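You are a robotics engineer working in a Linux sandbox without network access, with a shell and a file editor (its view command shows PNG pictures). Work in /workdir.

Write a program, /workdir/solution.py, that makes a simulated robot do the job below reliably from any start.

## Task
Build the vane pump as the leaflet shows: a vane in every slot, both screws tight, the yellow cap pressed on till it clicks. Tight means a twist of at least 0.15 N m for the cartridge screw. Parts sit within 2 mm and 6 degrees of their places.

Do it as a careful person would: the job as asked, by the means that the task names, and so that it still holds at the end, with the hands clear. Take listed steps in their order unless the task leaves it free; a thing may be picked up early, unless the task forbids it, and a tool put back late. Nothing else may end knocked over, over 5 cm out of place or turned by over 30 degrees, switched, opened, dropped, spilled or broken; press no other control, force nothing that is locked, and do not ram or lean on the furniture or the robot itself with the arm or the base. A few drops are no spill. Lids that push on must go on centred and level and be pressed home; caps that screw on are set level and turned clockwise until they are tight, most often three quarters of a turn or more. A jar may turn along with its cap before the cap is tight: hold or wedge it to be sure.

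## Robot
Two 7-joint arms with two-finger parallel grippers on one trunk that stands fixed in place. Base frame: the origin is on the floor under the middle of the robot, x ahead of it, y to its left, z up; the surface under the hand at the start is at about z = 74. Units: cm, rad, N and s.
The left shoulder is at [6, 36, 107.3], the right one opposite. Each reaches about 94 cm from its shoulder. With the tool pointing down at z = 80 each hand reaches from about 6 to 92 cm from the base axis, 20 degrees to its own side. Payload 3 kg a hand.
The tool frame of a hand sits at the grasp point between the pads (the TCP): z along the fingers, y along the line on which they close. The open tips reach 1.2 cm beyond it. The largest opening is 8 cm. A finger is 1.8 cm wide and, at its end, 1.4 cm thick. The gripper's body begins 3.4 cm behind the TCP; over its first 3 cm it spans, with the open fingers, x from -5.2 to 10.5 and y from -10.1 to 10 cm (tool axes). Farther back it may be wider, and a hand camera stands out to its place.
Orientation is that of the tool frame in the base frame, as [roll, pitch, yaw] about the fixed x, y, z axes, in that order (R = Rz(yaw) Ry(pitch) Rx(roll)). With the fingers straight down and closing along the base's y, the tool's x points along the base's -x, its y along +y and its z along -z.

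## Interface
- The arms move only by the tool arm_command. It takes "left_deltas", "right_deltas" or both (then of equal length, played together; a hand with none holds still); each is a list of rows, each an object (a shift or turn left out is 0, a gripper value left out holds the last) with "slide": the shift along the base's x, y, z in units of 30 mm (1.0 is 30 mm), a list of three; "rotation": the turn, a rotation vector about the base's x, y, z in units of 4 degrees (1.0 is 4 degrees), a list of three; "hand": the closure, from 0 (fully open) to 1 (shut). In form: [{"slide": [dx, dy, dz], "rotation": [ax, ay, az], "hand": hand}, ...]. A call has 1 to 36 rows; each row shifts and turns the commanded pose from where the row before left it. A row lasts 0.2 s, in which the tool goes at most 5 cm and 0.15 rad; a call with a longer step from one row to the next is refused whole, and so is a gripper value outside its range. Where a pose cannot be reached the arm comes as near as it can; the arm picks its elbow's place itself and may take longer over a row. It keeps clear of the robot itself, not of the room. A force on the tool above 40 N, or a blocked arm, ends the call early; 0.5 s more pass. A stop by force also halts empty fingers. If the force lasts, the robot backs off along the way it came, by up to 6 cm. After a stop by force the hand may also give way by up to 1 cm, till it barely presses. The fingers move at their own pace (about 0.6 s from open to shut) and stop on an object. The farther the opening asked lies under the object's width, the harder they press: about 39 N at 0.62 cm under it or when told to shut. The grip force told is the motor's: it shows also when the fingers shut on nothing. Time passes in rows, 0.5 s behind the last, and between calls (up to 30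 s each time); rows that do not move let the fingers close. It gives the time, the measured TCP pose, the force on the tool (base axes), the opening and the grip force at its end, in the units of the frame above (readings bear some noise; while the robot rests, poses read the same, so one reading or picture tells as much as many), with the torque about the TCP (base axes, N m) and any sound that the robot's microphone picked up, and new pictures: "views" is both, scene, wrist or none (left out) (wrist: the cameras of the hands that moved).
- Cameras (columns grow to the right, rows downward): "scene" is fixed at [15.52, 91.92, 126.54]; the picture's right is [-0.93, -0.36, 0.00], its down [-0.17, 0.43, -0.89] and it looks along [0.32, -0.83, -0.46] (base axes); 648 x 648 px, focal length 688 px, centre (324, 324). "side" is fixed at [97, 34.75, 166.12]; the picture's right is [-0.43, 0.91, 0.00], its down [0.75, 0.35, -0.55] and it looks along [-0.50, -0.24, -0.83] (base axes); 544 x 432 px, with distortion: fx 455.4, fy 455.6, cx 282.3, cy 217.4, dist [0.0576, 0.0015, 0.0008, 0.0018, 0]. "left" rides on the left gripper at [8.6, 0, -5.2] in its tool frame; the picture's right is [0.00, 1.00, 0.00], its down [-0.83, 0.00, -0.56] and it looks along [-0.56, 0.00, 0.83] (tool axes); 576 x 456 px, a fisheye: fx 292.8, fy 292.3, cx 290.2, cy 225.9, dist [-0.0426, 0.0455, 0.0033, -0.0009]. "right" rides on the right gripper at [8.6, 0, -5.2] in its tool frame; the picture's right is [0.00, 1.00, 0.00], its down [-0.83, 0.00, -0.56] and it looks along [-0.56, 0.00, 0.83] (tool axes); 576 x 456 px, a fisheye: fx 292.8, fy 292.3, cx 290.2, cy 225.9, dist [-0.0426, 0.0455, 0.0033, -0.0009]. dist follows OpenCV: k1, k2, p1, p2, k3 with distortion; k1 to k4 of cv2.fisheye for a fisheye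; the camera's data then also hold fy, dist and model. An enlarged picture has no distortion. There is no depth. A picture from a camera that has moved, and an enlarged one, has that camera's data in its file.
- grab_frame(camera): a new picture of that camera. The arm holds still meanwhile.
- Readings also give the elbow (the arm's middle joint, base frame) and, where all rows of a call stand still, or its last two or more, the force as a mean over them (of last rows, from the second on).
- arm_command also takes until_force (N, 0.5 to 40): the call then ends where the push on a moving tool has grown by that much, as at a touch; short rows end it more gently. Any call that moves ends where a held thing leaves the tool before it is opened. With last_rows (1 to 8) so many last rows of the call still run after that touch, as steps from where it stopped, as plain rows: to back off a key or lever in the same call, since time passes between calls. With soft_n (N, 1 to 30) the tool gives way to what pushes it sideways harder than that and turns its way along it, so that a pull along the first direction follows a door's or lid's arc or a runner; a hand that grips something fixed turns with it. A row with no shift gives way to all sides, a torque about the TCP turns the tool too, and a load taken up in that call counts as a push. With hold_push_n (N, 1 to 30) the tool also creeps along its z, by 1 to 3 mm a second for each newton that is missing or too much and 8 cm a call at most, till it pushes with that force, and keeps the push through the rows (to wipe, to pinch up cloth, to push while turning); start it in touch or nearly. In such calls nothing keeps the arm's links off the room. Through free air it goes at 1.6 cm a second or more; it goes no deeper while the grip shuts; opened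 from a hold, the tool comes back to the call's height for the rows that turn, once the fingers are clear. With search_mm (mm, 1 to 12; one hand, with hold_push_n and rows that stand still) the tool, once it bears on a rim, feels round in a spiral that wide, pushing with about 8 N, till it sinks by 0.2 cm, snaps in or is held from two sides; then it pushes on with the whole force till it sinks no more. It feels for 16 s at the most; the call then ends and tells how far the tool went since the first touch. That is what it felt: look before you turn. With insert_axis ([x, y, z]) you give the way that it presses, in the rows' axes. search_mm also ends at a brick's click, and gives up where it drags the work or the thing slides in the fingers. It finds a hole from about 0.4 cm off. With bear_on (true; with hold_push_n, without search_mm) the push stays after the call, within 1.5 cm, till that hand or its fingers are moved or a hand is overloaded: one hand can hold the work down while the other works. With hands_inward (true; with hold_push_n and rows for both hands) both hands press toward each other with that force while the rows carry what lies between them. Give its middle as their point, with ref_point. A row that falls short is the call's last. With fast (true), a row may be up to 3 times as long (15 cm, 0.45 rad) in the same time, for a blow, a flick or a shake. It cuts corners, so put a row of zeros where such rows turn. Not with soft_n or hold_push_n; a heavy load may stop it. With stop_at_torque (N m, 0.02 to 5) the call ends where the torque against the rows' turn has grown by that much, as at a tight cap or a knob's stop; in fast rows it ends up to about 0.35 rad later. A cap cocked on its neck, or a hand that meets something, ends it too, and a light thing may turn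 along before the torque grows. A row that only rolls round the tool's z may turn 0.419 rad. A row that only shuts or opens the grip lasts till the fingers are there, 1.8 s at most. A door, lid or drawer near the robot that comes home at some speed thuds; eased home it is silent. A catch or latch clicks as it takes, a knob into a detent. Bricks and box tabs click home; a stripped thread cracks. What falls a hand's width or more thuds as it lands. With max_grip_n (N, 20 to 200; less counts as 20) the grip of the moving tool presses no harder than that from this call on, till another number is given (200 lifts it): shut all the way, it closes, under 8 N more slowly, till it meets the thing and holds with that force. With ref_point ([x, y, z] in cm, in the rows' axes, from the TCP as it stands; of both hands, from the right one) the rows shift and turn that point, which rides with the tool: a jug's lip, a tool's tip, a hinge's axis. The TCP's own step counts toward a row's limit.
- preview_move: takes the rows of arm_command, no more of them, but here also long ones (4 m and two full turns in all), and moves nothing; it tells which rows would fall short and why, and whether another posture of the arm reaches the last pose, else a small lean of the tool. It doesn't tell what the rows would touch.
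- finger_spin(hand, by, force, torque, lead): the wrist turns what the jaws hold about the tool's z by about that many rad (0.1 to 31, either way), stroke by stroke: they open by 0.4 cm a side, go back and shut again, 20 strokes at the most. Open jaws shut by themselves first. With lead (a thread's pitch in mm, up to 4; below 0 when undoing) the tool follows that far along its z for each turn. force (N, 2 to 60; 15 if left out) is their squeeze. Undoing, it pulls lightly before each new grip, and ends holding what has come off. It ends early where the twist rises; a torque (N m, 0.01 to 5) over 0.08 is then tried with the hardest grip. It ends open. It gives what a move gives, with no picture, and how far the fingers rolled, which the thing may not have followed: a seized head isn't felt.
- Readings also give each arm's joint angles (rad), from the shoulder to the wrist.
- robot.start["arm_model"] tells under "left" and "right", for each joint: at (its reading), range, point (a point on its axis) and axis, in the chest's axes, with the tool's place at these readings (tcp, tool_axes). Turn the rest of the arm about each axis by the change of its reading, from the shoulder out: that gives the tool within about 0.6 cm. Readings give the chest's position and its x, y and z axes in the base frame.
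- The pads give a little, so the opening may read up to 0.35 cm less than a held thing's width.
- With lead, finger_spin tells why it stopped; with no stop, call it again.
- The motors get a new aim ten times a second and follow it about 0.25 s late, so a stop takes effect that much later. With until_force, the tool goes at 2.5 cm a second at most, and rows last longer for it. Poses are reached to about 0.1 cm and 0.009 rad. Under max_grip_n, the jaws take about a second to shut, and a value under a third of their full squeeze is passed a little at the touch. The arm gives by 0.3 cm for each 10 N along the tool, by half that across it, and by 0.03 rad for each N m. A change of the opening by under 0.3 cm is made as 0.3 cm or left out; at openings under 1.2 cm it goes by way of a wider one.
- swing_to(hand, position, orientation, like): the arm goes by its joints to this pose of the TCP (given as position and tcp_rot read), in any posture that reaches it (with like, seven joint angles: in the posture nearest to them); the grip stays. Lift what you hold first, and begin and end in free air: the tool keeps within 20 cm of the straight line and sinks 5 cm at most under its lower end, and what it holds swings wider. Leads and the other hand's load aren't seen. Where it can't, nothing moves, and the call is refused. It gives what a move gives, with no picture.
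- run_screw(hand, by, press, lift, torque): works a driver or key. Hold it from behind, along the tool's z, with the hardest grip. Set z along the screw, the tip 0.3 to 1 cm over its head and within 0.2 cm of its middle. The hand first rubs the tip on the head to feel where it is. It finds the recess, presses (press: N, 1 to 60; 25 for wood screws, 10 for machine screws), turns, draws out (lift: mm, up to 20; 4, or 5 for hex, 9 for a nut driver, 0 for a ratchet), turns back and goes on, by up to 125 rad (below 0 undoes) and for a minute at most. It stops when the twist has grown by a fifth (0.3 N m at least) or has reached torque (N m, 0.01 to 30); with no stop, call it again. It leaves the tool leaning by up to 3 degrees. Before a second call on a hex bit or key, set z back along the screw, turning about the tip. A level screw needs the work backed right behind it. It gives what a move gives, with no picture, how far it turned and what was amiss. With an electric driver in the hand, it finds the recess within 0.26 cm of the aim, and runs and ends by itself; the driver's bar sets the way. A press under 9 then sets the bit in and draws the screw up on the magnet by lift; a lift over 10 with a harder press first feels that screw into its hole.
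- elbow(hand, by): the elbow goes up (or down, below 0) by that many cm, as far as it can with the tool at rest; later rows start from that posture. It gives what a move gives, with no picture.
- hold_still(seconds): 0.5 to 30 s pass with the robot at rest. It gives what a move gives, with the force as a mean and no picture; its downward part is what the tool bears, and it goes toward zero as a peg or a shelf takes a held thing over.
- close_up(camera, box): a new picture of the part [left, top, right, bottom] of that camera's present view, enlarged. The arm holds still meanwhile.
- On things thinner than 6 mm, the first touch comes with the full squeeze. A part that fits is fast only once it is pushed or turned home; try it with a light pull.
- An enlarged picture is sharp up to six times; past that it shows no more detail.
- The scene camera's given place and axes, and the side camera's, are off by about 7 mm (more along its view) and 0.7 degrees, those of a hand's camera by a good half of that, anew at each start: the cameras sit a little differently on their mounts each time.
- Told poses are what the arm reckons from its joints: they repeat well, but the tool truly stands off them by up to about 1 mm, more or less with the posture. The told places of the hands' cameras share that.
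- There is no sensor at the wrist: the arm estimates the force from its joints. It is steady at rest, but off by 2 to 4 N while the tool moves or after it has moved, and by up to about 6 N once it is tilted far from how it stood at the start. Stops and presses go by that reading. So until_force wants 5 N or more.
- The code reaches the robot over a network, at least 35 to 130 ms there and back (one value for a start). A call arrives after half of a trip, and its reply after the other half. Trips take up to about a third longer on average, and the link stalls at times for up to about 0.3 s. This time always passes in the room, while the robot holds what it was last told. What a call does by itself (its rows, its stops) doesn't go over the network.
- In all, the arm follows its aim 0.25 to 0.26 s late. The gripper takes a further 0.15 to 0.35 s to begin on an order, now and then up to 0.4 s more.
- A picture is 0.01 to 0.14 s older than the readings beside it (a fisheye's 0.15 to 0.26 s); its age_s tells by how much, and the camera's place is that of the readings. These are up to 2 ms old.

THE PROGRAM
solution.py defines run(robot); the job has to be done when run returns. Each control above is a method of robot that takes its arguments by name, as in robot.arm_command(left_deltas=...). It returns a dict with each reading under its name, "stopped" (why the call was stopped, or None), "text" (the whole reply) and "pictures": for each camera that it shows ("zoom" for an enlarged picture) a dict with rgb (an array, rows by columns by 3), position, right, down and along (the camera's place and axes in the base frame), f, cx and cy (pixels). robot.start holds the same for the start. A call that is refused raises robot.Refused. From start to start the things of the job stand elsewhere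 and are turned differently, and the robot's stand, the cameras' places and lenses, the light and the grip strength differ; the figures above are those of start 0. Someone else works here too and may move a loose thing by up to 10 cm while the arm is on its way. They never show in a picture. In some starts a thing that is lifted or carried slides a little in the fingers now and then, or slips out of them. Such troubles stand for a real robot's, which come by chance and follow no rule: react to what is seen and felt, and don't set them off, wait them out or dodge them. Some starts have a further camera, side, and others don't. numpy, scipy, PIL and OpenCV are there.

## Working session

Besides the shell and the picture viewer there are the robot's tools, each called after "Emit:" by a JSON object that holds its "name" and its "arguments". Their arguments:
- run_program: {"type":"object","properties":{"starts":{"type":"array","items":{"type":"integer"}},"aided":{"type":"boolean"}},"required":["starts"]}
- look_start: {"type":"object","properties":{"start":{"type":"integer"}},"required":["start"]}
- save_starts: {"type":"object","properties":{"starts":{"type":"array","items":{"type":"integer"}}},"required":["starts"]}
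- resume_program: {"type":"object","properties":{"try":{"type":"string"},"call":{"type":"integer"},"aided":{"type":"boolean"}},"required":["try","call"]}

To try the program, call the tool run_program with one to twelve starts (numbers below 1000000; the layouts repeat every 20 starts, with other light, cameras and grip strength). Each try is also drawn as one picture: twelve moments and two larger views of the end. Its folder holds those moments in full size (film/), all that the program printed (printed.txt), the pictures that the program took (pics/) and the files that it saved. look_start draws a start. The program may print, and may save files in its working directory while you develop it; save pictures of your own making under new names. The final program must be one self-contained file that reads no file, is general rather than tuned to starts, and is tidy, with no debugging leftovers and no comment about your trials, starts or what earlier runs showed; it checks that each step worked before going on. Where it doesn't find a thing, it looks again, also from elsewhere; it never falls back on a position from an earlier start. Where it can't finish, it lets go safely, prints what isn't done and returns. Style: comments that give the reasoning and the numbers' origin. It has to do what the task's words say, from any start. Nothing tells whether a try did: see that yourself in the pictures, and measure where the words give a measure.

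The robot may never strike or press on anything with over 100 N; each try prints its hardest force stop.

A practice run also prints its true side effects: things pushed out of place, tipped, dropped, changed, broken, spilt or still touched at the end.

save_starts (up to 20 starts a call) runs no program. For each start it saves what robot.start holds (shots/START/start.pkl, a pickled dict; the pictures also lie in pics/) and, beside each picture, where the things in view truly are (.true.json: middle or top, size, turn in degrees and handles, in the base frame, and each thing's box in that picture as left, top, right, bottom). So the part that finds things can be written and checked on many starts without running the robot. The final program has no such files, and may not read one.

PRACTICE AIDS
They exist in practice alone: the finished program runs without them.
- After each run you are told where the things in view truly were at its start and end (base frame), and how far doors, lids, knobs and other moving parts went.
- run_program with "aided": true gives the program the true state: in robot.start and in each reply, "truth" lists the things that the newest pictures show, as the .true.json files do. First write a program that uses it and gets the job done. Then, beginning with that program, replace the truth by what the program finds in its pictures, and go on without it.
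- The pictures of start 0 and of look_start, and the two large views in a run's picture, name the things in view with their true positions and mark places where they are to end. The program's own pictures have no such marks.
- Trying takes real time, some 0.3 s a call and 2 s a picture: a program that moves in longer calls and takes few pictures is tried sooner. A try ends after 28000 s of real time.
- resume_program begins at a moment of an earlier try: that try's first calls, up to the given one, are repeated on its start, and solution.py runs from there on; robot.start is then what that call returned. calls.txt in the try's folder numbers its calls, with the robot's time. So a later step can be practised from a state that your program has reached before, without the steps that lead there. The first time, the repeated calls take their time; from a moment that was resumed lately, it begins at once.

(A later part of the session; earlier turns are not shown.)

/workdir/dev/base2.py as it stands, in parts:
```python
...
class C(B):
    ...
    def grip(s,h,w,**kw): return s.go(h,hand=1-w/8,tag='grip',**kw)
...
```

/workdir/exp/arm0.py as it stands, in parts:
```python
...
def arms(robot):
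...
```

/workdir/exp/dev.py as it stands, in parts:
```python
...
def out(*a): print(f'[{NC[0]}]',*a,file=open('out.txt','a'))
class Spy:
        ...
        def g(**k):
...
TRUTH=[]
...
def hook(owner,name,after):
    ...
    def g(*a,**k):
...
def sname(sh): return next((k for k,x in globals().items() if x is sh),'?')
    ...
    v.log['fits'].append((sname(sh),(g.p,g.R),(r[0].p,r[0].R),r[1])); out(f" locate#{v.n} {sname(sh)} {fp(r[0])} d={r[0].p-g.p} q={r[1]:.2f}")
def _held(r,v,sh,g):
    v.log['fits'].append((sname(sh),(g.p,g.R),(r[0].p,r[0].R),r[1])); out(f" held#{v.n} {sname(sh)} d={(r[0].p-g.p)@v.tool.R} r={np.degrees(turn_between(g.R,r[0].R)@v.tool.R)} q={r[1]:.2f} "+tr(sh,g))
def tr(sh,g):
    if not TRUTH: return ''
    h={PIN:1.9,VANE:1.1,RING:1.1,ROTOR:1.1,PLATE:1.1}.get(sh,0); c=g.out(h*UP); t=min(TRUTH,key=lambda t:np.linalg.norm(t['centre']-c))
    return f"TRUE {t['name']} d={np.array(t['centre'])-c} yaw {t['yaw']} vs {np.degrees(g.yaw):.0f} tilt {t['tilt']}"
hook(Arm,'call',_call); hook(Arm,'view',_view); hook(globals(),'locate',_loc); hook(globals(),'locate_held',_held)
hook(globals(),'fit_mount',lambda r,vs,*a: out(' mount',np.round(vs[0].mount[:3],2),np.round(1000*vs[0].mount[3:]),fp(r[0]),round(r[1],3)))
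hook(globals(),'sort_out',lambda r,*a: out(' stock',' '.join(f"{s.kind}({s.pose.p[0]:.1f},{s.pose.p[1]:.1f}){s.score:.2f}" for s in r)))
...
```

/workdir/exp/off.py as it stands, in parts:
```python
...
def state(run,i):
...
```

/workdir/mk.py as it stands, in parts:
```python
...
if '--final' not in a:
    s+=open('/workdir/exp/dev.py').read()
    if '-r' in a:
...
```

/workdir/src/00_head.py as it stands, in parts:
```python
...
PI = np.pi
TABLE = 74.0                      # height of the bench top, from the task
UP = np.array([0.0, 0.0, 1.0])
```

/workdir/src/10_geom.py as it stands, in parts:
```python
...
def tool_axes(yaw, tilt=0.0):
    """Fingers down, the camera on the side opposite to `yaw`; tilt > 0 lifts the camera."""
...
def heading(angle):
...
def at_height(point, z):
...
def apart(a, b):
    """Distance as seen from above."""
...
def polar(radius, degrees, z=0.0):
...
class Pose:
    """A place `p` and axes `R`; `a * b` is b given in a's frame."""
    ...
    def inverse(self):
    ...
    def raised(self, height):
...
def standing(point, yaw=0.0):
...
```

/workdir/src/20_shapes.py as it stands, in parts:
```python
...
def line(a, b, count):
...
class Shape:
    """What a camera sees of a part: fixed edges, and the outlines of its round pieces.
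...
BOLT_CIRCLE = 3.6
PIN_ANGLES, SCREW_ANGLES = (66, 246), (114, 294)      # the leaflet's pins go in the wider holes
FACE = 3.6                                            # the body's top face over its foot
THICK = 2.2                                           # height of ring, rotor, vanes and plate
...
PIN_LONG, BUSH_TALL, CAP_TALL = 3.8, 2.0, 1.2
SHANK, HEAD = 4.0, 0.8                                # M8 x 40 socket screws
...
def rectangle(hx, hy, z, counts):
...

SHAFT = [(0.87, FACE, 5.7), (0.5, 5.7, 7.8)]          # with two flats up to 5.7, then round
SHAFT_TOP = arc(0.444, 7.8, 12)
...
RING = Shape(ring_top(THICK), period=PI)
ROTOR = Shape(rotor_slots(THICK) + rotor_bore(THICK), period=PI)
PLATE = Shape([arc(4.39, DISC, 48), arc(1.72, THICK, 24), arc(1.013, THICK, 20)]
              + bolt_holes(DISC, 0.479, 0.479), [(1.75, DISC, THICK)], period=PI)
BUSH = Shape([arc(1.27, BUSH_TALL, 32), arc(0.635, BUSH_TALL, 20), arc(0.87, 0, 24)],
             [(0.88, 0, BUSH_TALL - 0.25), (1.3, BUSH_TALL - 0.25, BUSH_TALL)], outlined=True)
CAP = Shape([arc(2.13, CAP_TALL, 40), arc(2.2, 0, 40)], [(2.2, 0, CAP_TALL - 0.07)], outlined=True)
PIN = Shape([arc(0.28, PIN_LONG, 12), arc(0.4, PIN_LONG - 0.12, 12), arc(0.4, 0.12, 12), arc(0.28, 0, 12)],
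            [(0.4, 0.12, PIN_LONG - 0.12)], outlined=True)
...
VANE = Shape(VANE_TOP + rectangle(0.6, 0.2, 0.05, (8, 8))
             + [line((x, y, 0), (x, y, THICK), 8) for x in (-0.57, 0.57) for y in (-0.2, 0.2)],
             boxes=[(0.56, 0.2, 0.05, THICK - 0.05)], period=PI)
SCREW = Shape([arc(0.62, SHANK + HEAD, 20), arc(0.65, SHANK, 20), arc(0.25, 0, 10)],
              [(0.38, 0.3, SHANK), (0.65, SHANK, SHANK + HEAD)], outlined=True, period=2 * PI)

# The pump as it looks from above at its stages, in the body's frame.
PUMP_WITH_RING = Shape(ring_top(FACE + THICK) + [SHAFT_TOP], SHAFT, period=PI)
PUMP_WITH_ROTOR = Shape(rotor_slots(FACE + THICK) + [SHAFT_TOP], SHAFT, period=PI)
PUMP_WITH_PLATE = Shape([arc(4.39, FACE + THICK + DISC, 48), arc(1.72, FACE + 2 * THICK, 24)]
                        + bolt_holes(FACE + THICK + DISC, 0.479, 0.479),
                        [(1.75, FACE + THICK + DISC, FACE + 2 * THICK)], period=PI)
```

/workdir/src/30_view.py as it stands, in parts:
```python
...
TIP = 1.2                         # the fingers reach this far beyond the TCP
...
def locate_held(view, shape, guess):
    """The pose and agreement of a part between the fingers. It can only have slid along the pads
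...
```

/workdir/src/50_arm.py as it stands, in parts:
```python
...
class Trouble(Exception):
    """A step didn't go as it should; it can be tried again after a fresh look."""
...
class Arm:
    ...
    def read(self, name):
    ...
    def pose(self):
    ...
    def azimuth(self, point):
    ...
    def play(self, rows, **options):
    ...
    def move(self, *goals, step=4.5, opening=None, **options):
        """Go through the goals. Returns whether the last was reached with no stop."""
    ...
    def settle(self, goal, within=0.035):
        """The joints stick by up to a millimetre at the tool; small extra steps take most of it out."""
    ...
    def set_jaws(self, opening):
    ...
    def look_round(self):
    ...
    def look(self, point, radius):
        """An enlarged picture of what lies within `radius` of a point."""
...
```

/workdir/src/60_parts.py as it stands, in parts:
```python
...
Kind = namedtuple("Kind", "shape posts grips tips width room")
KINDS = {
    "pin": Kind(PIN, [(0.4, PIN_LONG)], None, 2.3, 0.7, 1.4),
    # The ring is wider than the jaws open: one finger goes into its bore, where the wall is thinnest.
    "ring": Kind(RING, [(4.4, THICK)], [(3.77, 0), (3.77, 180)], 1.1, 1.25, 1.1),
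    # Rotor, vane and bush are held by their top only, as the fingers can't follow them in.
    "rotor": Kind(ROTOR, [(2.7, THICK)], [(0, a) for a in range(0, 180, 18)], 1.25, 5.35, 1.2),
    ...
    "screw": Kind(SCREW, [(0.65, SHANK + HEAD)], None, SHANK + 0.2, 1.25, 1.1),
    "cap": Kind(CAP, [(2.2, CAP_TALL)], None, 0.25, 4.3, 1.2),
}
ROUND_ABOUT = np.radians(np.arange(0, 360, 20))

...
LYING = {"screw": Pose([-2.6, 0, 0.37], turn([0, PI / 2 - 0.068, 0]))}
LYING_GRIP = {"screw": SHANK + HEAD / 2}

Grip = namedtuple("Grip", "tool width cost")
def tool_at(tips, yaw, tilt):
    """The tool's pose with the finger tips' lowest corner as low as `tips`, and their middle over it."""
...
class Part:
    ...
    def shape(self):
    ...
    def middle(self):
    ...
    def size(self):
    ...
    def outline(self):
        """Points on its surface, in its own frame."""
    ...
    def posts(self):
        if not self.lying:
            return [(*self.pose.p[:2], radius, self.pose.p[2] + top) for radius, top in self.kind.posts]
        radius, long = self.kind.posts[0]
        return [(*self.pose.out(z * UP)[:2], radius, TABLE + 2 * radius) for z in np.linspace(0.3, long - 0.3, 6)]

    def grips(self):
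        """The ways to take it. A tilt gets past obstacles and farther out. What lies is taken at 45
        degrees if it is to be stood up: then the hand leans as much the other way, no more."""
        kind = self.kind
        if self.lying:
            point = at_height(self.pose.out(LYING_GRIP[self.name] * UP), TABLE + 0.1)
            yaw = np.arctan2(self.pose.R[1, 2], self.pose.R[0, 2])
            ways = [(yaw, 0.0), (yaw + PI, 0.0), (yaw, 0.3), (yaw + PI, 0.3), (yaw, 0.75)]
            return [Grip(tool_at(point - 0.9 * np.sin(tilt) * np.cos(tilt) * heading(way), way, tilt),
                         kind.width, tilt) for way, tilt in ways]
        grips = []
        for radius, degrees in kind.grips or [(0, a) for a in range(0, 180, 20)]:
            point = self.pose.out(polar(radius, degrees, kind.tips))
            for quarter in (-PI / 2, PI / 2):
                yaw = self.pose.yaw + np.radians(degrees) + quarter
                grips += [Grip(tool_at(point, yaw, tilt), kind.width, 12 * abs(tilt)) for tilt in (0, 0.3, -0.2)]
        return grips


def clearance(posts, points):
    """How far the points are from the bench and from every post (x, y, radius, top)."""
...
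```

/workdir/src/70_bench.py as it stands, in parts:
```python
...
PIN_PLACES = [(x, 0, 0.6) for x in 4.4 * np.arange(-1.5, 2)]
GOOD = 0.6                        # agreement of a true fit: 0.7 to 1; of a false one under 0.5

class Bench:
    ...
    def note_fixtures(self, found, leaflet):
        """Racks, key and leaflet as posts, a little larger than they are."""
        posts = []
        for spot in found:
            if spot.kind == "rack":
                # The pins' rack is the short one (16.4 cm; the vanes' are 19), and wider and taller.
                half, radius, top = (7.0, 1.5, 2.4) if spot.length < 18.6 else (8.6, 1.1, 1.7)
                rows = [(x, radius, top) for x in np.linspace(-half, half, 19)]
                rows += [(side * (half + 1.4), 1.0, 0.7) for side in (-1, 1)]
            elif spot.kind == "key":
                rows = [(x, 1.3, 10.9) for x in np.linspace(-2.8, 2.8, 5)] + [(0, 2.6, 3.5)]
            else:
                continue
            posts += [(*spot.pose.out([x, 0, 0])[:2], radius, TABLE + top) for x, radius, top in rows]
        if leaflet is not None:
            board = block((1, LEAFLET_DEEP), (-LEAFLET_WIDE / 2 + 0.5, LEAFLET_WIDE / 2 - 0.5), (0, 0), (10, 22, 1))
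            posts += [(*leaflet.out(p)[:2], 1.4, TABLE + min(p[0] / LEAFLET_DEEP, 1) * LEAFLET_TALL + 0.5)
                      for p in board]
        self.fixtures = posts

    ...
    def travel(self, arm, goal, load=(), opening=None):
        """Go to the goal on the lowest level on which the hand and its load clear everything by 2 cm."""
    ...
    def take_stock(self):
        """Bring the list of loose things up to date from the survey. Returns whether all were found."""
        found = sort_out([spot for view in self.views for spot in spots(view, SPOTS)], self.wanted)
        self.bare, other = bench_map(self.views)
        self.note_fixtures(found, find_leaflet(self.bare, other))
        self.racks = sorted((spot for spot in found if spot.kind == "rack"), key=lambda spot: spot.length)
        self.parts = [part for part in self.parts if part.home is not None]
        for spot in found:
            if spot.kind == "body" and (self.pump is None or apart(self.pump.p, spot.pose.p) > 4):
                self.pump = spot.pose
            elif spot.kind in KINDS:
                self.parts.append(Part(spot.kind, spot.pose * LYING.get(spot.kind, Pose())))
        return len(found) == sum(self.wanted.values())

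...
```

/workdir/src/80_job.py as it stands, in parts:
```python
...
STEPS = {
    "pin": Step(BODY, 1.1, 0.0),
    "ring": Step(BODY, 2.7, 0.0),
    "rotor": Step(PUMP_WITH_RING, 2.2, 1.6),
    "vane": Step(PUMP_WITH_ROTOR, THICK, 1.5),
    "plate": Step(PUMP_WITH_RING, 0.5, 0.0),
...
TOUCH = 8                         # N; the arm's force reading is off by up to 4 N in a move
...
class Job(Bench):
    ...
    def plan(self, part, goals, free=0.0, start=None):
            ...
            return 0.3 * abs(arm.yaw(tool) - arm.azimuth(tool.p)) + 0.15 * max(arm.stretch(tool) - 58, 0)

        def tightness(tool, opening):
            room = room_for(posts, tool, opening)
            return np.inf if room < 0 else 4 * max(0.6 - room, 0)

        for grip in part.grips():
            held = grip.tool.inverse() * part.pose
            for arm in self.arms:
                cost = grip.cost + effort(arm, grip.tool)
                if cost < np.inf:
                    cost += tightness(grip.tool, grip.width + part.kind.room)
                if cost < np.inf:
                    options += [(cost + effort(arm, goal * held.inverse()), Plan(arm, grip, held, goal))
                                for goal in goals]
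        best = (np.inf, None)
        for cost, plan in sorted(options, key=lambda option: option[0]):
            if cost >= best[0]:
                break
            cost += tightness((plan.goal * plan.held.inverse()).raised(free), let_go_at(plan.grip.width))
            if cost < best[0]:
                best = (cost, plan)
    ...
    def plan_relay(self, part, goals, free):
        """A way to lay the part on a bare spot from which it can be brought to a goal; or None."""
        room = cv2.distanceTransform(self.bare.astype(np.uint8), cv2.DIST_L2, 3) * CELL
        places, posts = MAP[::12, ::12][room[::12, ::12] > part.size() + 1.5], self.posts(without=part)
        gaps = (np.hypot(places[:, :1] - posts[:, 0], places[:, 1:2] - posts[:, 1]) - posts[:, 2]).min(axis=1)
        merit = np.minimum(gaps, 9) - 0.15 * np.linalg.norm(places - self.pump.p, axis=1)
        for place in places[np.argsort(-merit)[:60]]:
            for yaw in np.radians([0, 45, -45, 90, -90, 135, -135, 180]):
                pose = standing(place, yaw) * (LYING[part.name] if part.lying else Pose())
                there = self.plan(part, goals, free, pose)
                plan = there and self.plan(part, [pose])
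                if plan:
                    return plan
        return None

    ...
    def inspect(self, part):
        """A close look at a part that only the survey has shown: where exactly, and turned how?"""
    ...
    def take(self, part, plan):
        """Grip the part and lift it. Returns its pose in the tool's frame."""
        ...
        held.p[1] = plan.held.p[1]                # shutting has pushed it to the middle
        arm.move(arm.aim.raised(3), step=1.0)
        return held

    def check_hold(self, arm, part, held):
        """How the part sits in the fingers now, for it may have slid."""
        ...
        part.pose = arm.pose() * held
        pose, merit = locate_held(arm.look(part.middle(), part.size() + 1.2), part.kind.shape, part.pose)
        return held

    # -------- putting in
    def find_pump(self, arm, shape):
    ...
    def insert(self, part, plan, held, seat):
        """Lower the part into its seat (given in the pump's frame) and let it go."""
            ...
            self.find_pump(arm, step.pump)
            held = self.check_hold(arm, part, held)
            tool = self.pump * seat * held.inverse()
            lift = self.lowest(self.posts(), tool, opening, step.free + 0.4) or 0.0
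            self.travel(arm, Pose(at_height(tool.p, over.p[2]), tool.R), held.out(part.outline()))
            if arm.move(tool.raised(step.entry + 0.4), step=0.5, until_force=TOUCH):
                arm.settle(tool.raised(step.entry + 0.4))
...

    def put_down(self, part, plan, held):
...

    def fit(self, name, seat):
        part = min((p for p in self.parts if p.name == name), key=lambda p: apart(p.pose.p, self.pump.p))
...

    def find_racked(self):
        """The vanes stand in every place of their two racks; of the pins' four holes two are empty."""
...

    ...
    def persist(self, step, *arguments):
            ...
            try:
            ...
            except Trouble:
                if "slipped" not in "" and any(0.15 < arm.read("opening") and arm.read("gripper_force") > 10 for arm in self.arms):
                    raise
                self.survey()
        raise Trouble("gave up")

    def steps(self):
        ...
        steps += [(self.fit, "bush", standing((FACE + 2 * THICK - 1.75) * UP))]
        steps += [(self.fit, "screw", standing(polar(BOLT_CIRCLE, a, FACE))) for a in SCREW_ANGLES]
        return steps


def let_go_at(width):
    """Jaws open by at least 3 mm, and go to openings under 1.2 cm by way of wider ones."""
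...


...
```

View /workdir/m1.png

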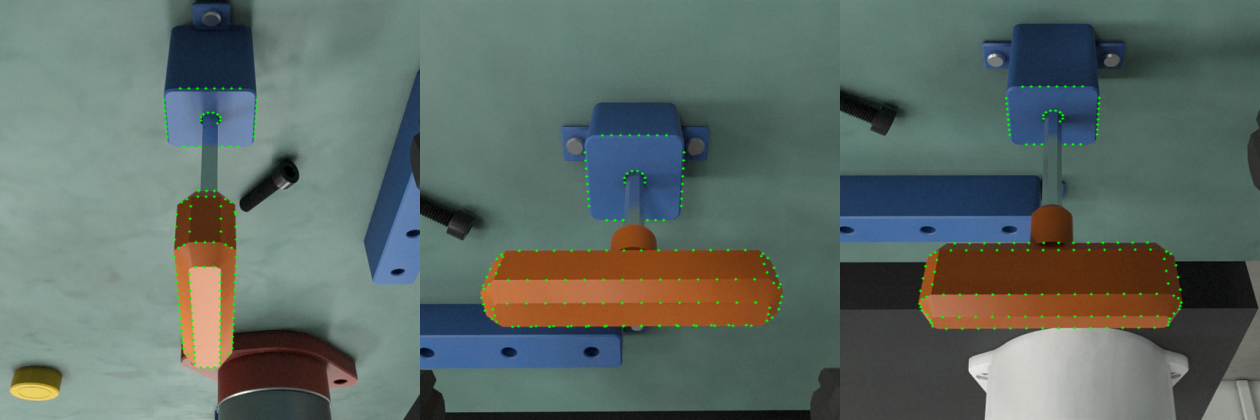

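```bash
cd /workdir && python3 - <<'E'
def sub(f,a,b,n=1):
    s=open(f).read(); assert a in s,(f,a); open(f,'w').write(s.replace(a,b) if n==0 else s.replace(a,b,n))
f='src/20_shapes.py'
sub(f,'''SHAFT = [''','''def handle():
    """The key's T-handle: a box of 7.6 x 1.6 x 2 cm with 4 mm chamfers, 8 cm over its tip."""
    edges = rectangle(3.4, 0.4, 10, (14, 3)) + rectangle(3.4, 0.4, 8, (14, 3))
    corners = [(3.4, 0.8), (3.8, 0.4), (3.8, -0.4), (3.4, -0.8)]
    corners += [(-x, -y) for x, y in corners]
    for a, b in zip(corners, corners[1:] + corners[:1]):
        edges += [line((*a, z), (*b, z), int(2 + 1.8 * apart(a, b))) for z in (8.4, 9.6)]
        edges.append(line((*a, 8.4), (*a, 9.6), 3))
    return edges


SHAFT = [''')
sub(f,'''
# The pump as it looks''','''KEY = Shape(handle(), boxes=[(3.4, 0.4, 8.02, 9.98), (3.4, 0.79, 8.4, 9.6), (3.6, 0.6, 8.3, 9.7),
                             (3.79, 0.4, 8.4, 9.6)], period=PI)

# The pump as it looks''')
f='src/60_parts.py'
sub(f,'''[(3.77, 0), (3.77, 180)], 1.1, 1.25, 1.1),''','''[(3.77, 0), (3.77, 180)], 1.1, 1.25, 1.1),''')
sub(f,'''    "cap": Kind(CAP, [(2.2, CAP_TALL)], None, 0.25, 4.3, 1.2),
''','''    "cap": Kind(CAP, [(2.2, CAP_TALL)], None, 0.25, 4.3, 1.2),
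    "key": Kind(KEY, [(0.8, 10.0)], [(0, 90)], 8.1, 1.57, 1.4),
''')
sub(f,'''        if not self.lying:
            return [(*self.pose.p[:2], radius, self.pose.p[2] + top) for radius, top in self.kind.posts]
''','''        if not self.lying:
            along = np.linspace(-3.2, 3.2, 7) if self.name == "key" else [0]
            return [(*self.pose.out([x, 0, top])[:2], radius, self.pose.p[2] + top)
                    for radius, top in self.kind.posts for x in along]
''')
sub(f,'''        if self.lying:
            point = at_height(self.pose.out(LYING_GRIP[self.name] * UP), TABLE + 0.1)
            yaw = np.arctan2(self.pose.R[1, 2], self.pose.R[0, 2])
            ways = [(yaw, 0.0), (yaw + PI, 0.0), (yaw, 0.3), (yaw + PI, 0.3), (yaw, 0.75)]
            return [Grip(tool_at(point - 0.9 * np.sin(tilt) * np.cos(tilt) * heading(way), way, tilt),
                         kind.width, tilt) for way, tilt in ways]
        grips = []
''','''        grips = []
        if self.lying:
            axis = np.arctan2(self.pose.R[1, 2], self.pose.R[0, 2])
            for station, width, across, tilts, cost in LYING_GRIPS[self.name]:
                point = at_height(self.pose.out(station * UP), TABLE + 0.1)
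                for yaw in axis + np.array([0, PI]) + (0 if across else PI / 2):
                    grips += [Grip(tool_at(point - 0.9 * np.sin(tilt) * np.cos(tilt) * heading(yaw), yaw, tilt),
                                   width, cost + tilt) for tilt in tilts]
            return grips
''')
sub(f,'''LYING_GRIP = {"screw": SHANK + HEAD / 2}
''','''# How far from its foot it is gripped, its width there, across it or lengthwise, the tilts, and a cost.
LYING_GRIPS = {"screw": [(SHANK + HEAD / 2, 1.25, True, (0, 0.3, 0.75), 0), (2.7, 0.72, True, (0, 0.3), 1),
                         (1.3, 0.72, True, (0, 0.3), 2), ((SHANK + HEAD) / 2, 4.75, False, (0, 0.3), 3)]}
''')
sub(f,'''                grips += [Grip(tool_at(point, yaw, tilt), kind.width, 12 * abs(tilt)) for tilt in (0, 0.3, -0.2)]
''','''                grips += [Grip(tool_at(point, yaw, tilt), kind.width, 12 * abs(tilt))
                          for tilt in ((0,) if self.name == "key" else (0, 0.3, -0.2))]
''')
f='src/70_bench.py'
sub(f,'''                rows = [(x, 1.3, 10.9) for x in np.linspace(-2.8, 2.8, 5)] + [(0, 2.6, 3.5)]
''','''                rows = [(0, 2.6, 3.7)]
''')
sub(f,'''            elif spot.kind in KINDS:
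                self.parts.append(Part(spot.kind, spot.pose * LYING.get(spot.kind, Pose())))
''','''            elif spot.kind in KINDS:
                self.parts.append(Part(spot.kind, spot.pose * AS_FOUND.get(spot.kind, Pose())))
''')
sub(f,'''GOOD = 0.6 ''','''AS_FOUND = {"screw": LYING["screw"], "key": Pose(0.6 * UP)}         # the key's tip is down in its holder
GOOD = 0.6 ''')
f='src/80_job.py'
s=open(f).read()
a=s.index('    def fit(self'); b=s.index('    def find_racked')
s=s[:a]+'''    def fetch(self, part, goals, free=0.0):
        """Take the part so that it can go to one of the goals, by way of another place if need be."""
        if not part.exact:
            self.inspect(part)
        plan = self.plan(part, goals, free)
        if plan is None:
            plan = self.plan_relay(part, goals, free)
            if plan is None:
                raise Trouble(f"no hand gets at the {part.name}")
            self.put_down(part, plan, self.take(part, plan))
            self.inspect(part)
            plan = self.plan(part, goals, free)
        return plan, self.take(part, plan)

    def fit(self, name, seat):
        part = min((p for p in self.parts if p.name == name), key=lambda p: apart(p.pose.p, self.pump.p))
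        turns = ROUND_ABOUT if part.kind.shape.period in (0, 2 * PI) else (0, PI)
        plan, held = self.fetch(part, [self.pump * seat * standing((0, 0, 0), yaw) for yaw in turns], STEPS[name].free)
        self.insert(part, plan, held, self.pump.inverse() * plan.goal)
        self.fitted.append((name, seat))
        if name in self.wanted:
            self.wanted[name] -= 1
        plan.arm.look(self.pump.out(6 * UP), 6)
        if name == "cap":
            self.press(plan.arm, self.pump.out(seat.out(CAP_TALL * UP)), 30)

    def press(self, arm, point, force):
        tool = Pose(point + TIP * UP, tool_axes(arm.yaw(arm.aim)))
        arm.move(tool.raised(2.5), opening=0)
        arm.set_jaws(0)
        arm.move(tool.raised(-1.5), step=0.25, until_force=force)
        arm.move(tool.raised(6), step=1.5)
        arm.look(point, 5)

    def tighten(self):
        key = next(p for p in self.parts if p.name == "key")
        self.inspect(key)
        home = key.pose
        heads = [polar(BOLT_CIRCLE, a, FACE + SHANK + HEAD - 0.2) for a in SCREW_ANGLES]
        far = self.pump.out(heads[0] * [0, 0, 1])
        plan, held = self.fetch(key, [standing(far, self.arms[0].azimuth(far) + yaw) for yaw in ROUND_ABOUT])
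        arm = plan.arm
        arm.move(arm.aim.raised(2), step=1.0)
        for last in (False, True):
            for head in heads:
                for call in range(6):
                    point = self.pump.out(head)
                    tip = standing(point, arm.azimuth(point) + 0.3 - np.arctan2(-held.R[1, 0], -held.R[0, 0]))
                    tool = Pose(point + held.p[2] * UP, tool_axes(arm.azimuth(point) + 0.5))
                    self.travel(arm, tool.raised(2.2), held.out(key.outline()))
                    self.find_pump(arm, PUMP_WITH_PLATE)
                    self.check_hold(arm, key, held)
                    tool = Pose(self.pump.out(head) + 0.55 * UP - tool.R @ held.p, tool.R)
                    arm.move(tool, step=1.0)
                    arm.settle(tool, 0.06)
                    reply = arm.call("run_screw", hand=arm.side, by=60, press=10, lift=5, torque=0.4)
                    arm.aim = arm.pose()
                    head[2] = max(head[2] - 0.02 * reply["turned"], 7.4)
                    arm.move(arm.aim.raised(2), step=1.0)
                    if reply["stopped"]:
                        break
        tool = home * held.inverse()
        self.travel(arm, tool.raised(5), held.out(key.outline()))
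        self.check_hold(arm, key, held)
        arm.move(tool.raised(3.5), step=1.0)
        arm.settle(tool.raised(3.5))
        arm.move(tool.raised(-0.1), step=0.3, until_force=TOUCH)
        if arm.pose().p[2] > tool.p[2] + 0.4:
            arm.play([{}] * 3, hold_push_n=10, search_mm=4, insert_axis=[0, 0, -1])
            arm.aim = arm.pose()
        arm.set_jaws(2.6)
        key.pose = home
        self.parts.append(key)
        arm.move(arm.aim.raised(6), step=1.5)

'''+s[b:]
s=s.replace('''for a in SCREW_ANGLES]
        return steps''','''for a in SCREW_ANGLES]
        steps += [(self.tighten,), (self.fit, "cap", standing((FACE + THICK + 1.5) * UP))]
        return steps''')
s=s.replace('''merit = np.minimum(gaps, 9) - 0.15 * np.linalg.norm(places - self.pump.p, axis=1)''','''merit = np.minimum(gaps, 9) - 0.15 * np.linalg.norm(places - self.pump.p, axis=1) - 0.3 * np.maximum(40 - places[:, 0], 0)''')
open(f,'w').write(s)
E
cat > exp/t7.py <<'E'
exec(open('/workdir/exp/off.py').read())
job=state('018_start3',18)
print(job.parts and [(p.name,p.pose.p) for p in job.parts], job.fixtures[:0])
job.fixtures=[p for p in job.fixtures if p[2]!=1.3]; job.parts.append(Part('key',standing([43,-34,74.6],PI/2)))
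part=[p for p in job.parts if p.name=='screw'][0]
seat=standing(polar(3.6,294,FACE)); goals=[job.pump*seat*standing((0,0,0),y) for y in ROUND_ABOUT]
t=time.time(); print(job.plan(part,goals,1.2)); p=job.plan_relay(part,goals,1.2); print(p.arm.side,p.grip.width,p.grip.tool.p,p.goal.p,time.time()-t)
E
python3 exp/t7.py
```

```text
[('cap', array([58.811,  6.115, 74.   ])), ('screw', array([ 38.586, -26.593,  74.37 ]))] []
Plan(arm=<__main__.Arm object at 0x7f5d8df22850>, grip=Grip(tool=<__main__.Pose object at 0x7f5d8d6f6e70>, width=1.25, cost=0.75), held=<__main__.Pose object at 0x7f5d8d714290>, goal=<__main__.Pose object at 0x7f5d8d6f6390>)
right 1.25 [ 40.706 -22.748  75.3  ] [ 39.4  -16.    74.37] 0.08423376083374023
```

```bash
cd /workdir && python3 - <<'E'
def sub(f,a,b,n=1):
    s=open(f).read(); assert a in s,(f,a); open(f,'w').write(s.replace(a,b,n))
f='src/80_job.py'
sub(f,'''        arm.move(arm.aim.raised(3), step=1.0)
        return held
''','''        self.check_hold(arm, part, held)
        if not arm.move(arm.aim.raised(4), step=1.0):
            raise Trouble(f"the {part.name} didn't come up")
        return held
''')
sub(f,'''        pose, merit = locate_held(arm.look(part.middle(), part.size() + 1.2), part.kind.shape, part.pose)
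        return held
''','''        note_held(arm.look(part.middle(), part.size() + 1.2), part.kind.shape, part.pose)
        return held
''')
sub(f,'''                if "slipped" not in "" and any(0.15 < arm.read("opening") and arm.read("gripper_force") > 10 for arm in self.arms):
                    raise
''','''                for arm in self.arms:
                    arm.call("hold_still", seconds=1)
                    arm.look_round()
                if any(0.15 < arm.read("opening") and arm.read("gripper_force") > 10 for arm in self.arms):
                    raise
''')
sub(f,'''def let_go_at''','''def note_held(view, shape, pose):
    pass


def let_go_at''')
sub(f,'''        part = min((p for p in self.parts if p.name == name), key''','''        part = min((p for p in self.parts if p.name == name), key''')
f='exp/dev.py'
s=open(f).read()
a=s.index('def _held'); b=s.index("hook(Arm,'call'")
s=s[:a]+'''def _held(r,v,sh,g):
    v.log['fits'].append((sname(sh),(g.p,g.R),(g.p,g.R),0)); out(f" held#{v.n} {sname(sh)} "+tr(v,sh,g))
def tr(v,sh,g):
    if not TRUTH: return ''
    h={PIN:1.9,VANE:1.1,RING:1.1,ROTOR:1.1,PLATE:1.1,BUSH:1,CAP:.6,SCREW:2.4,KEY:5}.get(sh,0); c=g.out(h*UP); t=min(TRUTH,key=lambda t:np.linalg.norm(t['centre']-c)); v.log['true']=t
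    d=(np.array(t['centre'])-c)@v.tool.R; bad=np.linalg.norm(d)>.17 or abs(t['tilt']-np.degrees(g.lean))>2.5
    return f"TRUE {t['name']} d={d} yaw {t['yaw']} vs {np.degrees(g.yaw):.0f} tilt {t['tilt']} vs {np.degrees(g.lean):.0f} o={v.opening}"+(' SLID' if bad else '')
'''+s[b:].replace("'locate_held'","'note_held'")
open(f,'w').write(s)
E
./mk.py; nproc
```

```text
2
```

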